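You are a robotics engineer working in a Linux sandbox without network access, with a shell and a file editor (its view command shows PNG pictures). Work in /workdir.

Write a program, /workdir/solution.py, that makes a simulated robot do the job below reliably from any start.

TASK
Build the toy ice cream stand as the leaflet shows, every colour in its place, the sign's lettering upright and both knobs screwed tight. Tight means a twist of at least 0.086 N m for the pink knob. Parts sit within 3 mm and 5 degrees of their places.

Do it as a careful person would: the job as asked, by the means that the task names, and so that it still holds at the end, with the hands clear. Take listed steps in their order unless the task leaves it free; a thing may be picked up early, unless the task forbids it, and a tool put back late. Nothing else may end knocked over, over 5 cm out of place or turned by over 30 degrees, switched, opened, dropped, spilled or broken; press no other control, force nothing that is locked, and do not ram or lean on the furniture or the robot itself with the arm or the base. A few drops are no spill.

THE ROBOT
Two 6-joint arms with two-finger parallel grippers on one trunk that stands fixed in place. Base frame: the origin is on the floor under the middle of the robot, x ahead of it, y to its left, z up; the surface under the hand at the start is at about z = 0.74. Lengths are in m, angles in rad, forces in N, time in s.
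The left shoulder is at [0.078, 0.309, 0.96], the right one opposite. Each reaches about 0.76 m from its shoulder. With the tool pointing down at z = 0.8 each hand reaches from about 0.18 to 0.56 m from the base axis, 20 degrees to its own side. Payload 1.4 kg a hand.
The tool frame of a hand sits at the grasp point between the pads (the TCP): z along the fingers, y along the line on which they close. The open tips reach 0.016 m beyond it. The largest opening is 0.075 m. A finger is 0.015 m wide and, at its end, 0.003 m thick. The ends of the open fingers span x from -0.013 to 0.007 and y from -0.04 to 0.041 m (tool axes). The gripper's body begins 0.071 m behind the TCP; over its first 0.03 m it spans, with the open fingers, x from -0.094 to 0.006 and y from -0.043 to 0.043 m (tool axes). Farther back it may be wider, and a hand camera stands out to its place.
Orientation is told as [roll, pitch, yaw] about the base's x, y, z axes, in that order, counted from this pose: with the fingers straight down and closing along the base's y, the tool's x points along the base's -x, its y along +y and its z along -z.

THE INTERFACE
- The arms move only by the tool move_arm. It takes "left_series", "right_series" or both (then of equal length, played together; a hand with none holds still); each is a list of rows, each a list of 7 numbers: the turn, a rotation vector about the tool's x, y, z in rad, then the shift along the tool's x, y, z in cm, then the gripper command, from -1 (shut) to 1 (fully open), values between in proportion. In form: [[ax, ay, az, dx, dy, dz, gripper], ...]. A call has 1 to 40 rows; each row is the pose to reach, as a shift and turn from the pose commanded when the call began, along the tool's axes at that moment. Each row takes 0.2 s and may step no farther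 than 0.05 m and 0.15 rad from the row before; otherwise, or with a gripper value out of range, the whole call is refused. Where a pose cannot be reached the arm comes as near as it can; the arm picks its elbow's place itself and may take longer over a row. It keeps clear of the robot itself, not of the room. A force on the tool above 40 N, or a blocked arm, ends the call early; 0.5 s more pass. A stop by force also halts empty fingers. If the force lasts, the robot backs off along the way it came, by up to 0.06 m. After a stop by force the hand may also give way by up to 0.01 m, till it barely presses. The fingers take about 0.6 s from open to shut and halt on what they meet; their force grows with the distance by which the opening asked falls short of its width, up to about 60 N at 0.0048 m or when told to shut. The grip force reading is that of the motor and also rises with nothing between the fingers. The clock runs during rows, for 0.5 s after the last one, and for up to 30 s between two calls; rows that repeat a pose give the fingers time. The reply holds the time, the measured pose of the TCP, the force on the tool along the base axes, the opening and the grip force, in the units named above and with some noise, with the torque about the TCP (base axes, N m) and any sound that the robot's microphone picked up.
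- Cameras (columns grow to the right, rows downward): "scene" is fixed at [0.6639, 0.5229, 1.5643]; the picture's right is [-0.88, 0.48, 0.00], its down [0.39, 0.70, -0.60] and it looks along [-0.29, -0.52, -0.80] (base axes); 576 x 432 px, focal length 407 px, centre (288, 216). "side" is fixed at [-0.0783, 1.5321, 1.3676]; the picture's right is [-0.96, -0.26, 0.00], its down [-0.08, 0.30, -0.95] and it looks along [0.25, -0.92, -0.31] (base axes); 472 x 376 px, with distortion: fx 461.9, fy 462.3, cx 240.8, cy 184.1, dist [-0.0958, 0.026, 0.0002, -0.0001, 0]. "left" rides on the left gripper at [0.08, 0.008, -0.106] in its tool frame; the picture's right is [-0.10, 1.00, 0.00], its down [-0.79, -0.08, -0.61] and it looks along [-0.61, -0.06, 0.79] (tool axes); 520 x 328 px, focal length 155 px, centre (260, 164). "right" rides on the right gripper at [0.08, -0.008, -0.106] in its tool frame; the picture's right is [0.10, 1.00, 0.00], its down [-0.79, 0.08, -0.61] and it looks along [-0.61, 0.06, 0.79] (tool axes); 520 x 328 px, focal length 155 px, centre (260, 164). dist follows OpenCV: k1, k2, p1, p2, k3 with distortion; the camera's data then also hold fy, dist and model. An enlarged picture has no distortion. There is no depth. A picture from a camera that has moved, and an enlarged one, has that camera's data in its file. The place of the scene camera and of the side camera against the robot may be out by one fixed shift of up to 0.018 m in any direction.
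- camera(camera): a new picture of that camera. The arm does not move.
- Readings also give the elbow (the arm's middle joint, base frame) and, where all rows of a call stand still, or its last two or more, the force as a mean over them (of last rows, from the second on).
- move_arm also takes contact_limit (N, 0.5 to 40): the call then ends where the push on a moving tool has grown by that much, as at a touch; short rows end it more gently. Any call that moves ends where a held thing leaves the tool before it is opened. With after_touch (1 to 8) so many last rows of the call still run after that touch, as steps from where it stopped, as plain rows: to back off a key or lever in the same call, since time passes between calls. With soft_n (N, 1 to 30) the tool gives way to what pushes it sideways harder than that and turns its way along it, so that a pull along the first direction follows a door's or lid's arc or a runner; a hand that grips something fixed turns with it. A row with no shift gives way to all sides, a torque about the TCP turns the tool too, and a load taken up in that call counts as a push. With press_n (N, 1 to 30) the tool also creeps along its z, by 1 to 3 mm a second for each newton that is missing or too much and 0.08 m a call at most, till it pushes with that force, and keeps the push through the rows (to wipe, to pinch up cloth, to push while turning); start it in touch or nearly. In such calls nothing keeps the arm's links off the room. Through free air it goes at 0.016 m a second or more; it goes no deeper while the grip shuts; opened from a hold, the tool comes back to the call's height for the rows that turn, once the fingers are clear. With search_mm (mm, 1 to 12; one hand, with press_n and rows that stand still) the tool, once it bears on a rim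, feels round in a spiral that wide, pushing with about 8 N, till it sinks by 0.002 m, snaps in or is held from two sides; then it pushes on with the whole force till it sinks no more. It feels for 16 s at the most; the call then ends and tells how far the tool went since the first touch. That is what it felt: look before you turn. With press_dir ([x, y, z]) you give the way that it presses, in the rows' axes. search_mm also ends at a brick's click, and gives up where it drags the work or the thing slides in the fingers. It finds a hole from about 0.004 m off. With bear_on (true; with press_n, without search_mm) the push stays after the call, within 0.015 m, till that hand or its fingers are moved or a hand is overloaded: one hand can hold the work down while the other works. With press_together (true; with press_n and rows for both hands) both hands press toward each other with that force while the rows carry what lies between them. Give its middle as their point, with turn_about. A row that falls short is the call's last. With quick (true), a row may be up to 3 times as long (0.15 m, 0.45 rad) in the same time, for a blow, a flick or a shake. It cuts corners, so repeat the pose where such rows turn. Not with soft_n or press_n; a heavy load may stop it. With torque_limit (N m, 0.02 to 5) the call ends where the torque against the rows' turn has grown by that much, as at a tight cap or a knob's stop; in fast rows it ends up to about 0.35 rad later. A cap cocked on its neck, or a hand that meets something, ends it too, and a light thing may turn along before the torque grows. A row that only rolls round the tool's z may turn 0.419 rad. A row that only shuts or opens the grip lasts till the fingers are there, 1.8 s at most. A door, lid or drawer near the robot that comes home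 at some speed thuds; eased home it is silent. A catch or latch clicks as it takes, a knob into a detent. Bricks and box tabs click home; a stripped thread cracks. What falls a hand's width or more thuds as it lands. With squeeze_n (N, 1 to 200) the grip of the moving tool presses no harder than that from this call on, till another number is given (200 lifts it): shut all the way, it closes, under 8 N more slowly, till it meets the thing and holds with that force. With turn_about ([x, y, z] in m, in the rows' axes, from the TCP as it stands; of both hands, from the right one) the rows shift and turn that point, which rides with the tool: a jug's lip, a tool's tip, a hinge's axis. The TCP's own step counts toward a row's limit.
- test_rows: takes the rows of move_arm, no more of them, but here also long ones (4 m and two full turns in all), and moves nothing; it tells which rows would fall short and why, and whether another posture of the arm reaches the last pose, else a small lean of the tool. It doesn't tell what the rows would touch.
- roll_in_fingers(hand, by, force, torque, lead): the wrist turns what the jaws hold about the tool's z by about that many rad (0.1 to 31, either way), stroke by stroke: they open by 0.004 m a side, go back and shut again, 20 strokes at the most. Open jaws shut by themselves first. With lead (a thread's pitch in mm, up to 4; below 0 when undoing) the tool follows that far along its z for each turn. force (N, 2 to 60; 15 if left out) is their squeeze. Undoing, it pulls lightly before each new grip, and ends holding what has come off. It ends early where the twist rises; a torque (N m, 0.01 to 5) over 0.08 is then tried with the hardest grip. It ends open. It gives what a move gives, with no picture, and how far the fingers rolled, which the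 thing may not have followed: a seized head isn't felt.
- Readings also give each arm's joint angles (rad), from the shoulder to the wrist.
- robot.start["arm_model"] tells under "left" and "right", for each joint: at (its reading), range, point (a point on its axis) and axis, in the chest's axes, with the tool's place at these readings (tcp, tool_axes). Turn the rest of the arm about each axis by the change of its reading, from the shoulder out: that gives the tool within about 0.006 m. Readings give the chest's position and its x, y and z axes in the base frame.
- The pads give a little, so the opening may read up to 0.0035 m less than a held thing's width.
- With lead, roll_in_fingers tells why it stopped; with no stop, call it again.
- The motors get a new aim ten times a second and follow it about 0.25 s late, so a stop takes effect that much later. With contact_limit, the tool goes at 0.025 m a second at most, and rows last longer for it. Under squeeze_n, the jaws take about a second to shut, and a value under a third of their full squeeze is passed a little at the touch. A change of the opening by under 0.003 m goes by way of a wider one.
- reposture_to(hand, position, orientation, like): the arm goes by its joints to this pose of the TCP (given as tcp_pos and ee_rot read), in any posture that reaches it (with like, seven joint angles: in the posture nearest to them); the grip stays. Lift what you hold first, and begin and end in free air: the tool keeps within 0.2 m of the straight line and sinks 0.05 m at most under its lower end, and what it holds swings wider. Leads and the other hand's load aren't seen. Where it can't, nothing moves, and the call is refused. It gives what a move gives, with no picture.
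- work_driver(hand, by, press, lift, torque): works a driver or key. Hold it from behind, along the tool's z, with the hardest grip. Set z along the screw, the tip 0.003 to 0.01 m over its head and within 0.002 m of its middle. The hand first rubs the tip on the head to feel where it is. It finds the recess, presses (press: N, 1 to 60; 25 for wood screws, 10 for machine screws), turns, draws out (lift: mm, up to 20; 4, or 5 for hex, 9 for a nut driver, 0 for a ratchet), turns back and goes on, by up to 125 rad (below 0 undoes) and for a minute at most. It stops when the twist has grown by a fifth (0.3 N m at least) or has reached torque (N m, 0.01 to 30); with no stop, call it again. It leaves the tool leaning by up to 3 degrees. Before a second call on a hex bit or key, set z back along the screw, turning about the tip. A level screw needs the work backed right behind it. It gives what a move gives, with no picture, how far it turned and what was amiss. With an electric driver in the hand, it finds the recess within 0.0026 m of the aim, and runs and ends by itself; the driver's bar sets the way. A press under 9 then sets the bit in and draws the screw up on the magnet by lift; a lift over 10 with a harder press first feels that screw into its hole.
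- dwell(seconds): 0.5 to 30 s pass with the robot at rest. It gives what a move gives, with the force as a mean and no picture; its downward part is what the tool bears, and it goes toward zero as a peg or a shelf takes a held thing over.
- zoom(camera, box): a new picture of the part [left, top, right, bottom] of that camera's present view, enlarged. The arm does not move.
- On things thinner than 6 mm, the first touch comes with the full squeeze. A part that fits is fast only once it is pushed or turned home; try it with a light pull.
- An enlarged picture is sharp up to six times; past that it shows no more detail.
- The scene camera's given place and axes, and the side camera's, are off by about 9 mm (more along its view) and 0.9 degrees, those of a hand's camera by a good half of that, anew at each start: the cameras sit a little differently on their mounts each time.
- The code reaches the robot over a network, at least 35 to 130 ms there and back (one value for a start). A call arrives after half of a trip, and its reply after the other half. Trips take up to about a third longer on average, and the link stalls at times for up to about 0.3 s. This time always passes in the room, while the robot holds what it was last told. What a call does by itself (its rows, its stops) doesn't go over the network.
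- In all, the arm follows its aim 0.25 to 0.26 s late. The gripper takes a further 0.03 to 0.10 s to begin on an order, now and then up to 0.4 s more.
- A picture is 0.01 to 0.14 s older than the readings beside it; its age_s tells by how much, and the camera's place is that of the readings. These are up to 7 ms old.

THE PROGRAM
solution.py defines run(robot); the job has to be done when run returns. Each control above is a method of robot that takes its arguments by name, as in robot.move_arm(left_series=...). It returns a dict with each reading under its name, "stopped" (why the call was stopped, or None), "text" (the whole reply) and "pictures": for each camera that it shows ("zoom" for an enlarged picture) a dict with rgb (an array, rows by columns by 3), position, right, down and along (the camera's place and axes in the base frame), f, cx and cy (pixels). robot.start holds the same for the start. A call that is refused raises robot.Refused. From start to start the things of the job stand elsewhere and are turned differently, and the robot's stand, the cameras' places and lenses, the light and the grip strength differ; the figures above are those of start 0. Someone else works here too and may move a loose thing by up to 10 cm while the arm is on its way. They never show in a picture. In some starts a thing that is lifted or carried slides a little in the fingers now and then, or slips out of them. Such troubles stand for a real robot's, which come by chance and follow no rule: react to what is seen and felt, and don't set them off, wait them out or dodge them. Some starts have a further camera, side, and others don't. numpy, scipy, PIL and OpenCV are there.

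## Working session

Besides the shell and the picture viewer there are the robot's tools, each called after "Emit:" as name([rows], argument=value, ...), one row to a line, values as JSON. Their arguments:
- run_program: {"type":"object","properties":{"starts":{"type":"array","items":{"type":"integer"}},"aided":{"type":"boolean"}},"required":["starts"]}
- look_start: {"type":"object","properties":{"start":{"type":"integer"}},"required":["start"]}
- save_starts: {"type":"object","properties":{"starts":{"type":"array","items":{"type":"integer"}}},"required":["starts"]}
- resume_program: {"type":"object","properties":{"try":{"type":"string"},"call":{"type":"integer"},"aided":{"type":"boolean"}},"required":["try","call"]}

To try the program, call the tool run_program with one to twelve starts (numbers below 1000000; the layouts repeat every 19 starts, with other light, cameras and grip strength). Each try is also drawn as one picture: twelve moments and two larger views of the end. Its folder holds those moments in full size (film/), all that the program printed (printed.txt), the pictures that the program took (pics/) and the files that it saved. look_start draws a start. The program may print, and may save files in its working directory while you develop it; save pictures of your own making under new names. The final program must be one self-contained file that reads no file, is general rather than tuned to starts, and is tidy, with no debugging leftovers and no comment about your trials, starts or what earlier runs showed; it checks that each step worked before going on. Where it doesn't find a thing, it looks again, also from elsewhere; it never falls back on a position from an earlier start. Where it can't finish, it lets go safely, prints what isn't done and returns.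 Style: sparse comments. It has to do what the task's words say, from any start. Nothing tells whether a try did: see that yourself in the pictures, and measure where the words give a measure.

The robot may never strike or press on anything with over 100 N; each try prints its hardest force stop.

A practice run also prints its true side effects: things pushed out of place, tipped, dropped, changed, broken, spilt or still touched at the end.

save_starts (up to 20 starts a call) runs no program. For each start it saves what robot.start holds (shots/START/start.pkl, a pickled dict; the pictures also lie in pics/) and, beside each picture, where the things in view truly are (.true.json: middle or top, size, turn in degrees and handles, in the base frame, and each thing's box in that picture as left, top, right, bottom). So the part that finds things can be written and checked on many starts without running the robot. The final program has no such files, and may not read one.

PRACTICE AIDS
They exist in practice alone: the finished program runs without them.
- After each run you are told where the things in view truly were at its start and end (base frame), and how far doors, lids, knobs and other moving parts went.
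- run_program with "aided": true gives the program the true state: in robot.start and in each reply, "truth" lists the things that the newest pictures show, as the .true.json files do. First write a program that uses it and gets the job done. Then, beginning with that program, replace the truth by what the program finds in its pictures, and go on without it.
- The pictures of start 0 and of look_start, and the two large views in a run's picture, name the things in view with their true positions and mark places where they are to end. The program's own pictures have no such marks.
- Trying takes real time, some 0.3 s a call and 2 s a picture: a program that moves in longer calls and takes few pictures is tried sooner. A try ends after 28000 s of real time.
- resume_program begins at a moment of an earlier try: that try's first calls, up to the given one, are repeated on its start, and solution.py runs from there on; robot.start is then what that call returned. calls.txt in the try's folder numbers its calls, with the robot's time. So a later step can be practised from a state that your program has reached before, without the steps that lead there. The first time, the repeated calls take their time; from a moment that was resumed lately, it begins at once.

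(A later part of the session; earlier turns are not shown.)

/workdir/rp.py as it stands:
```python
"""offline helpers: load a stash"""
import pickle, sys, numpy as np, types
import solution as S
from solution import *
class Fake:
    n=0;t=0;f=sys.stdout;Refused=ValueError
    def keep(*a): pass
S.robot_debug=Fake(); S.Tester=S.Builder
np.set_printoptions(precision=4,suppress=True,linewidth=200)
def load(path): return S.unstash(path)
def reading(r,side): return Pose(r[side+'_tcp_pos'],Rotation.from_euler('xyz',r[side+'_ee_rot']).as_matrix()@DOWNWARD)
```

Emit:
run_program(starts=[2046,2035,2040,2026,2031,2038,2033,2034])

```text
start 2046: the program ran to its end; ended at 1657 s after 862 calls; force stops 0; side effects: none; picture: runs/033_start2046/film.png
truly, at the start (base frame, m): toy ice cream counter middle [0.444, 0.004, 0.758], turned 10.0 degrees; toy cone middle [0.271, 0.403, 0.773], turned -2.0 degrees; pink toy scoop middle [0.231, -0.228, 0.762], turned -102.0 degrees; brown toy scoop middle [0.345, -0.361, 0.762], turned 107.0 degrees; toy cream swirl middle [0.515, 0.164, 0.757], turned 146.0 degrees; toy cone middle [0.35, -0.286, 0.773], turned 35.0 degrees; yellow toy scoop middle [0.303, 0.175, 0.762], turned -60.0 degrees; green toy scoop middle [0.239, 0.327, 0.762], turned -148.0 degrees; toy cherry middle [0.41, -0.285, 0.754], turned 90.0 degrees; toy cone middle [0.439, 0.149, 0.773], turned 173.0 degrees; blue toy scoop middle [0.509, -0.372, 0.762], turned 133.0 degrees; purple toy scoop middle [0.514, 0.333, 0.762], turned -16.0 degrees; toy toffee stick middle [0.328, -0.206, 0.759], turned -153.0 degrees; green post middle [0.458, -0.143, 0.851], turned -121.0 degrees; green post middle [0.429, -0.191, 0.851], turned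 -121.0 degrees; ice cream sign middle [0.198, 0.052, 0.76], turned -93.0 degrees
truly, at the end (base frame, m): toy ice cream counter middle [0.444, 0.004, 0.758], turned 10.0 degrees; toy cone middle [0.517, -0.011, 0.791], turned -95.0 degrees; pink toy scoop middle [0.38, -0.035, 0.836], turned -32.0 degrees; brown toy scoop middle [0.38, -0.034, 0.87], turned 163.0 degrees; toy cream swirl middle [0.38, -0.035, 0.899], turned 119.0 degrees; toy cone middle [0.448, -0.023, 0.791], turned 70.0 degrees; yellow toy scoop middle [0.449, -0.023, 0.836], turned -87.0 degrees; green toy scoop middle [0.449, -0.023, 0.87], turned 96.0 degrees; toy cherry middle [0.449, -0.022, 0.895], turned 122.0 degrees; toy cone middle [0.38, -0.035, 0.791], turned 153.0 degrees; blue toy scoop middle [0.517, -0.011, 0.836], turned 171.0 degrees; purple toy scoop middle [0.517, -0.011, 0.87], turned -45.0 degrees; toy toffee stick middle [0.517, -0.011, 0.901], turned -144.0 degrees; green post middle [0.552, 0.069, 0.864], turned -82.0 degrees; green post middle [0.32, 0.029, 0.864], turned -171.0 degrees; ice cream sign middle [0.436, 0.049, 0.938], turned -170.0 degrees
The stand is built and both knobs are tight.

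start 2035: the program ran to its end; ended at 1697 s after 852 calls; force stops 0; side effects: none; picture: runs/033_start2035/film.png
truly, at the start (base frame, m): toy ice cream counter middle [0.403, -0.058, 0.758], turned -87.0 degrees; toy cone middle [0.622, -0.095, 0.773], turned 149.0 degrees; pink toy scoop middle [0.359, -0.313, 0.762], turned -170.0 degrees; brown toy scoop middle [0.402, -0.437, 0.762], turned 62.0 degrees; toy cream swirl middle [0.497, 0.115, 0.757], turned 180.0 degrees; toy cone middle [0.534, -0.193, 0.773], turned -70.0 degrees; yellow toy scoop middle [0.569, 0.13, 0.762], turned 112.0 degrees; green toy scoop middle [0.265, 0.108, 0.762], turned -113.0 degrees; toy cherry middle [0.599, -0.235, 0.754], turned -89.0 degrees; toy cone middle [0.437, 0.187, 0.773], turned -53.0 degrees; blue toy scoop middle [0.612, -0.372, 0.762], turned -140.0 degrees; purple toy scoop middle [0.563, 0.207, 0.762], turned 111.0 degrees; toy toffee stick middle [0.266, -0.323, 0.759], turned -66.0 degrees; green post middle [0.487, -0.27, 0.851], turned -88.0 degrees; green post middle [0.49, -0.326, 0.851], turned -88.0 degrees; ice cream sign middle [0.251, -0.107, 0.76], turned -97.0 degrees
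truly, at the end (base frame, m): toy ice cream counter middle [0.403, -0.058, 0.758], turned -87.0 degrees; toy cone middle [0.379, -0.129, 0.791], turned 152.0 degrees; pink toy scoop middle [0.372, 0.01, 0.836], turned -123.0 degrees; brown toy scoop middle [0.372, 0.01, 0.87], turned 132.0 degrees; toy cream swirl middle [0.372, 0.009, 0.899], turned 161.0 degrees; toy cone middle [0.376, -0.06, 0.791], turned -60.0 degrees; yellow toy scoop middle [0.376, -0.06, 0.836], turned 78.0 degrees; green toy scoop middle [0.377, -0.06, 0.87], turned -142.0 degrees; toy cherry middle [0.377, -0.06, 0.895], turned -43.0 degrees; toy cone middle [0.372, 0.01, 0.791], turned -82.0 degrees; blue toy scoop middle [0.379, -0.129, 0.836], turned -116.0 degrees; purple toy scoop middle [0.379, -0.13, 0.87], turned 63.0 degrees; toy toffee stick middle [0.379, -0.129, 0.901], turned 27.0 degrees; green post middle [0.442, 0.062, 0.864], turned -89.0 degrees; green post middle [0.454, -0.174, 0.864], turned -89.0 degrees; ice cream sign middle [0.448, -0.056, 0.938], turned -87.0 degrees
Trouble: no free way for the right arm
Trouble: the knob is not where it was
The stand is built and both knobs are tight.

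start 2040: the program ran to its end; ended at 1445 s after 772 calls; force stops 0; side effects: none; picture: runs/033_start2040/film.png
truly, at the start (base frame, m): toy ice cream counter middle [0.411, -0.085, 0.758], turned -95.0 degrees; toy cone middle [0.284, 0.148, 0.773], turned -29.0 degrees; pink toy scoop middle [0.354, -0.462, 0.762], turned 80.0 degrees; brown toy scoop middle [0.439, -0.461, 0.762], turned -94.0 degrees; toy cream swirl middle [0.572, 0.09, 0.757], turned 120.0 degrees; toy cone middle [0.624, -0.094, 0.773], turned 30.0 degrees; yellow toy scoop middle [0.475, 0.147, 0.762], turned 15.0 degrees; green toy scoop middle [0.385, 0.15, 0.762], turned -56.0 degrees; toy cherry middle [0.265, -0.296, 0.754], turned -7.0 degrees; toy cone middle [0.256, 0.281, 0.773], turned 35.0 degrees; blue toy scoop middle [0.45, -0.298, 0.762], turned -16.0 degrees; purple toy scoop middle [0.353, 0.265, 0.762], turned 145.0 degrees; toy toffee stick middle [0.351, -0.323, 0.759], turned 168.0 degrees; green post middle [0.583, -0.231, 0.851], turned -63.0 degrees; green post middle [0.609, -0.281, 0.851], turned -63.0 degrees; ice cream sign middle [0.255, -0.101, 0.76], turned -92.0 degrees
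truly, at the end (base frame, m): toy ice cream counter middle [0.411, -0.085, 0.758], turned -95.0 degrees; toy cone middle [0.389, -0.013, 0.791], turned -54.0 degrees; pink toy scoop middle [0.389, -0.013, 0.836], turned 151.0 degrees; brown toy scoop middle [0.389, -0.013, 0.87], turned -32.0 degrees; toy cream swirl middle [0.39, -0.014, 0.899], turned 100.0 degrees; toy cone middle [0.377, -0.152, 0.791], turned 33.0 degrees; yellow toy scoop middle [0.383, -0.082, 0.836], turned -24.0 degrees; green toy scoop middle [0.383, -0.083, 0.87], turned -92.0 degrees; toy cherry middle [0.383, -0.082, 0.895], turned -34.0 degrees; toy cone middle [0.383, -0.082, 0.791], turned 59.0 degrees; blue toy scoop middle [0.377, -0.152, 0.836], turned 16.0 degrees; purple toy scoop middle [0.377, -0.153, 0.87], turned 94.0 degrees; toy toffee stick middle [0.377, -0.153, 0.901], turned -165.0 degrees; green post middle [0.466, 0.028, 0.864], turned -97.0 degrees; green post middle [0.445, -0.206, 0.864], turned -97.0 degrees; ice cream sign middle [0.455, -0.089, 0.938], turned -95.0 degrees
The stand is built and both knobs are tight.

start 2026: the program ran to its end; ended at 479 s after 539 calls; force stops 0; side effects: none; picture: runs/033_start2026/film.png
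truly, at the start (base frame, m): toy ice cream counter middle [0.458, -0.115, 0.758], turned -89.0 degrees; toy cone middle [0.504, 0.342, 0.773], turned 61.0 degrees; pink toy scoop middle [0.514, -0.426, 0.762], turned -28.0 degrees; brown toy scoop middle [0.414, -0.359, 0.762], turned 5.0 degrees; toy cream swirl middle [0.472, 0.277, 0.757], turned -94.0 degrees; toy cone middle [0.693, -0.159, 0.773], turned -56.0 degrees; yellow toy scoop middle [0.664, 0.247, 0.762], turned 24.0 degrees; green toy scoop middle [0.311, 0.109, 0.762], turned 61.0 degrees; toy cherry middle [0.297, -0.194, 0.754], turned 145.0 degrees; toy cone middle [0.492, 0.103, 0.773], turned -16.0 degrees; blue toy scoop middle [0.689, -0.332, 0.762], turned 98.0 degrees; purple toy scoop middle [0.427, 0.19, 0.762], turned 24.0 degrees; toy toffee stick middle [0.472, -0.304, 0.759], turned 27.0 degrees; green post middle [0.585, -0.292, 0.851], turned -90.0 degrees; green post middle [0.585, -0.348, 0.851], turned -90.0 degrees; ice cream sign middle [0.357, -0.108, 0.76], turned -89.0 degrees
truly, at the end (base frame, m): toy ice cream counter middle [0.458, -0.115, 0.758], turned -89.0 degrees; toy cone middle [0.43, -0.115, 0.791], turned 29.0 degrees; pink toy scoop middle [0.554, -0.026, 0.757], turned 150.0 degrees; brown toy scoop middle [0.414, -0.359, 0.762], turned 5.0 degrees; toy cream swirl middle [0.472, 0.277, 0.757], turned -94.0 degrees; toy cone middle [0.432, -0.185, 0.791], turned -53.0 degrees; yellow toy scoop middle [0.664, 0.247, 0.762], turned 24.0 degrees; green toy scoop middle [0.311, 0.109, 0.762], turned 61.0 degrees; toy cherry middle [0.297, -0.194, 0.754], turned 145.0 degrees; toy cone middle [0.429, -0.045, 0.791], turned -35.0 degrees; blue toy scoop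 middle [0.689, -0.332, 0.762], turned 98.0 degrees; purple toy scoop middle [0.427, 0.19, 0.762], turned 24.0 degrees; toy toffee stick middle [0.472, -0.304, 0.759], turned 27.0 degrees; green post middle [0.585, -0.292, 0.851], turned -90.0 degrees; green post middle [0.585, -0.348, 0.851], turned -90.0 degrees; ice cream sign middle [0.357, -0.108, 0.76], turned -89.0 degrees
Trouble: the cone is not where it was
Trouble: stopped in row 3 (right hand): the held thing left the tool; the commanded pose is now the measured one
Trouble: stopped in row 14 (right hand): the held thing left the tool; the commanded pose is now the measured one
Trouble: no way to bring the pink
Trouble: no way to bring the pink
Trouble: no way to bring the pink
Trouble: no way to bring the pink
Trouble: no way to bring the pink
Trouble: no way to bring the pink
Trouble: no way to bring the pink
Trouble: no way to bring the pink
Not done: pink, yellow, blue, brown, green, purple, swirl, cherry, toffee, post, post, sign, knob, knob.

start 2031: the program ran to its end; ended at 1729 s after 990 calls; force stops 0; side effects: none; picture: runs/033_start2031/film.png
truly, at the start (base frame, m): toy ice cream counter middle [0.365, -0.097, 0.758], turned -99.0 degrees; toy cone middle [0.503, 0.114, 0.773], turned -175.0 degrees; pink toy scoop middle [0.253, -0.29, 0.762], turned 52.0 degrees; brown toy scoop middle [0.289, -0.424, 0.762], turned -45.0 degrees; toy cream swirl middle [0.396, 0.194, 0.757], turned -118.0 degrees; toy cone middle [0.529, -0.02, 0.773], turned -159.0 degrees; yellow toy scoop middle [0.555, 0.22, 0.762], turned -21.0 degrees; green toy scoop middle [0.212, 0.11, 0.762], turned 33.0 degrees; toy cherry middle [0.415, -0.36, 0.754], turned 75.0 degrees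; toy cone middle [0.572, 0.098, 0.773], turned -81.0 degrees; blue toy scoop middle [0.537, -0.111, 0.762], turned 179.0 degrees; purple toy scoop middle [0.254, 0.229, 0.762], turned 155.0 degrees; toy toffee stick middle [0.445, -0.421, 0.759], turned 145.0 degrees; green post middle [0.533, -0.216, 0.851], turned -92.0 degrees; green post middle [0.531, -0.272, 0.851], turned -92.0 degrees; ice cream sign middle [0.194, -0.093, 0.76], turned -91.0 degrees
truly, at the end (base frame, m): toy ice cream counter middle [0.365, -0.097, 0.758], turned -99.0 degrees; toy cone middle [0.337, -0.093, 0.791], turned 170.0 degrees; pink toy scoop middle [0.348, -0.023, 0.836], turned 170.0 degrees; brown toy scoop middle [0.347, -0.023, 0.87], turned 49.0 degrees; toy cream swirl middle [0.348, -0.023, 0.899], turned -152.0 degrees; toy cone middle [0.348, -0.023, 0.791], turned -147.0 degrees; yellow toy scoop middle [0.337, -0.093, 0.836], turned -67.0 degrees; green toy scoop middle [0.336, -0.093, 0.87], turned -4.0 degrees; toy cherry middle [0.336, -0.093, 0.895], turned 118.0 degrees; toy cone middle [0.327, -0.162, 0.791], turned -101.0 degrees; blue toy scoop middle [0.327, -0.162, 0.836], turned -177.0 degrees; purple toy scoop middle [0.327, -0.161, 0.87], turned 104.0 degrees; toy toffee stick middle [0.327, -0.161, 0.901], turned -165.0 degrees; green post middle [0.391, -0.221, 0.864], turned -101.0 degrees; green post middle [0.427, 0.013, 0.864], turned -11.0 degrees; ice cream sign middle [0.409, -0.104, 0.938], turned -99.0 degrees
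Trouble: the cone is not where it was
The stand is built and both knobs are tight.

start 2038: the program ran to its end; ended at 1530 s after 770 calls; force stops 0; side effects: none; picture: runs/033_start2038/film.png
truly, at the start (base frame, m): toy ice cream counter middle [0.47, -0.08, 0.758], turned -90.0 degrees; toy cone middle [0.669, 0.031, 0.773], turned 11.0 degrees; pink toy scoop middle [0.419, -0.291, 0.762], turned -42.0 degrees; brown toy scoop middle [0.438, -0.385, 0.762], turned 11.0 degrees; toy cream swirl middle [0.672, -0.082, 0.757], turned 86.0 degrees; toy cone middle [0.544, -0.474, 0.773], turned -135.0 degrees; yellow toy scoop middle [0.364, 0.113, 0.762], turned -177.0 degrees; green toy scoop middle [0.647, 0.112, 0.762], turned 107.0 degrees; toy cherry middle [0.326, -0.3, 0.754], turned 174.0 degrees; toy cone middle [0.511, 0.197, 0.773], turned 140.0 degrees; blue toy scoop middle [0.378, -0.462, 0.762], turned -56.0 degrees; purple toy scoop middle [0.349, 0.294, 0.762], turned -134.0 degrees; toy toffee stick middle [0.621, -0.048, 0.759], turned 106.0 degrees; green post middle [0.549, -0.265, 0.851], turned -75.0 degrees; green post middle [0.564, -0.319, 0.851], turned -75.0 degrees; ice cream sign middle [0.348, -0.064, 0.76], turned -88.0 degrees
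truly, at the end (base frame, m): toy ice cream counter middle [0.47, -0.08, 0.758], turned -90.0 degrees; toy cone middle [0.442, -0.15, 0.791], turned 36.0 degrees; pink toy scoop middle [0.442, -0.009, 0.836], turned -2.0 degrees; brown toy scoop middle [0.442, -0.009, 0.87], turned 64.0 degrees; toy cream swirl middle [0.443, -0.009, 0.899], turned 71.0 degrees; toy cone middle [0.442, -0.01, 0.791], turned -73.0 degrees; yellow toy scoop middle [0.442, -0.081, 0.836], turned 161.0 degrees; green toy scoop middle [0.443, -0.081, 0.87], turned 62.0 degrees; toy cherry middle [0.443, -0.081, 0.895], turned -158.0 degrees; toy cone middle [0.442, -0.08, 0.791], turned 111.0 degrees; blue toy scoop middle [0.442, -0.15, 0.836], turned -20.0 degrees; purple toy scoop middle [0.442, -0.149, 0.87], turned 132.0 degrees; toy toffee stick middle [0.441, -0.15, 0.901], turned 99.0 degrees; green post middle [0.515, 0.038, 0.864], turned -91.0 degrees; green post middle [0.515, -0.198, 0.864], turned -90.0 degrees; ice cream sign middle [0.514, -0.08, 0.938], turned -90.0 degrees
The stand is built and both knobs are tight.

start 2033: the program ran to its end; ended at 1526 s after 838 calls; force stops 0; side effects: none; picture: runs/033_start2033/film.png
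truly, at the start (base frame, m): toy ice cream counter middle [0.353, 0.009, 0.758], turned -86.0 degrees; toy cone middle [0.565, 0.172, 0.773], turned -76.0 degrees; pink toy scoop middle [0.288, -0.204, 0.762], turned 14.0 degrees; brown toy scoop middle [0.222, -0.373, 0.762], turned -62.0 degrees; toy cream swirl middle [0.476, 0.13, 0.757], turned -176.0 degrees; toy cone middle [0.411, -0.338, 0.773], turned 139.0 degrees; yellow toy scoop middle [0.438, 0.341, 0.762], turned -159.0 degrees; green toy scoop middle [0.345, 0.197, 0.762], turned -71.0 degrees; toy cherry middle [0.248, -0.278, 0.754], turned 32.0 degrees; toy cone middle [0.308, 0.278, 0.773], turned 123.0 degrees; blue toy scoop middle [0.572, 0.074, 0.762], turned -83.0 degrees; purple toy scoop middle [0.311, 0.394, 0.762], turned 85.0 degrees; toy toffee stick middle [0.307, -0.324, 0.759], turned 110.0 degrees; green post middle [0.515, -0.089, 0.851], turned -121.0 degrees; green post middle [0.486, -0.137, 0.851], turned -121.0 degrees; ice cream sign middle [0.197, 0.015, 0.76], turned -96.0 degrees
truly, at the end (base frame, m): toy ice cream counter middle [0.353, 0.009, 0.758], turned -86.0 degrees; toy cone middle [0.32, 0.076, 0.791], turned -101.0 degrees; pink toy scoop middle [0.32, 0.076, 0.836], turned 39.0 degrees; brown toy scoop middle [0.321, 0.076, 0.87], turned 127.0 degrees; toy cream swirl middle [0.321, 0.077, 0.899], turned 165.0 degrees; toy cone middle [0.325, 0.007, 0.791], turned -166.0 degrees; yellow toy scoop middle [0.326, 0.007, 0.836], turned 144.0 degrees; green toy scoop middle [0.326, 0.007, 0.87], turned -72.0 degrees; toy cherry middle [0.326, 0.007, 0.895], turned 12.0 degrees; toy cone middle [0.33, -0.063, 0.791], turned 106.0 degrees; blue toy scoop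 middle [0.33, -0.063, 0.836], turned -116.0 degrees; purple toy scoop middle [0.33, -0.063, 0.87], turned -10.0 degrees; toy toffee stick middle [0.331, -0.063, 0.901], turned -164.0 degrees; green post middle [0.406, -0.106, 0.864], turned -178.0 degrees; green post middle [0.39, 0.13, 0.864], turned -86.0 degrees; ice cream sign middle [0.397, 0.012, 0.938], turned -86.0 degrees
The stand is built and both knobs are tight.

start 2034: the program ran to its end; ended at 1549 s after 806 calls; force stops 0; side effects: none; picture: runs/033_start2034/film.png
truly, at the start (base frame, m): toy ice cream counter middle [0.449, -0.05, 0.758], turned -91.0 degrees; toy cone middle [0.368, 0.177, 0.773], turned -147.0 degrees; pink toy scoop middle [0.438, -0.396, 0.762], turned 90.0 degrees; brown toy scoop middle [0.365, -0.284, 0.762], turned 63.0 degrees; toy cream swirl middle [0.594, -0.024, 0.757], turned 119.0 degrees; toy cone middle [0.654, -0.051, 0.773], turned -95.0 degrees; yellow toy scoop middle [0.581, 0.153, 0.762], turned -110.0 degrees; green toy scoop middle [0.333, 0.098, 0.762], turned 87.0 degrees; toy cherry middle [0.462, -0.338, 0.754], turned -76.0 degrees; toy cone middle [0.543, 0.336, 0.773], turned -52.0 degrees; blue toy scoop middle [0.457, -0.267, 0.762], turned 171.0 degrees; purple toy scoop middle [0.458, 0.222, 0.762], turned 151.0 degrees; toy toffee stick middle [0.282, -0.283, 0.759], turned 73.0 degrees; green post middle [0.577, -0.213, 0.851], turned -98.0 degrees; green post middle [0.57, -0.268, 0.851], turned -98.0 degrees; ice cream sign middle [0.3, -0.077, 0.76], turned -85.0 degrees
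truly, at the end (base frame, m): toy ice cream counter middle [0.449, -0.05, 0.758], turned -90.0 degrees; toy cone middle [0.421, 0.02, 0.791], turned -160.0 degrees; pink toy scoop middle [0.421, 0.02, 0.836], turned 150.0 degrees; brown toy scoop middle [0.421, 0.021, 0.87], turned 108.0 degrees; toy cream swirl middle [0.421, 0.021, 0.899], turned 126.0 degrees; toy cone middle [0.421, -0.12, 0.791], turned -92.0 degrees; yellow toy scoop middle [0.421, -0.049, 0.836], turned -148.0 degrees; green toy scoop middle [0.421, -0.05, 0.87], turned 72.0 degrees; toy cherry middle [0.422, -0.05, 0.895], turned -31.0 degrees; toy cone middle [0.421, -0.05, 0.791], turned -98.0 degrees; blue toy scoop middle [0.421, -0.12, 0.836], turned -168.0 degrees; purple toy scoop middle [0.421, -0.121, 0.87], turned 107.0 degrees; toy toffee stick middle [0.421, -0.121, 0.901], turned 51.0 degrees; green post middle [0.493, -0.169, 0.864], turned -93.0 degrees; green post middle [0.495, 0.067, 0.864], turned -92.0 degrees; ice cream sign middle [0.494, -0.051, 0.938], turned -90.0 degrees
The stand is built and both knobs are tight.
```

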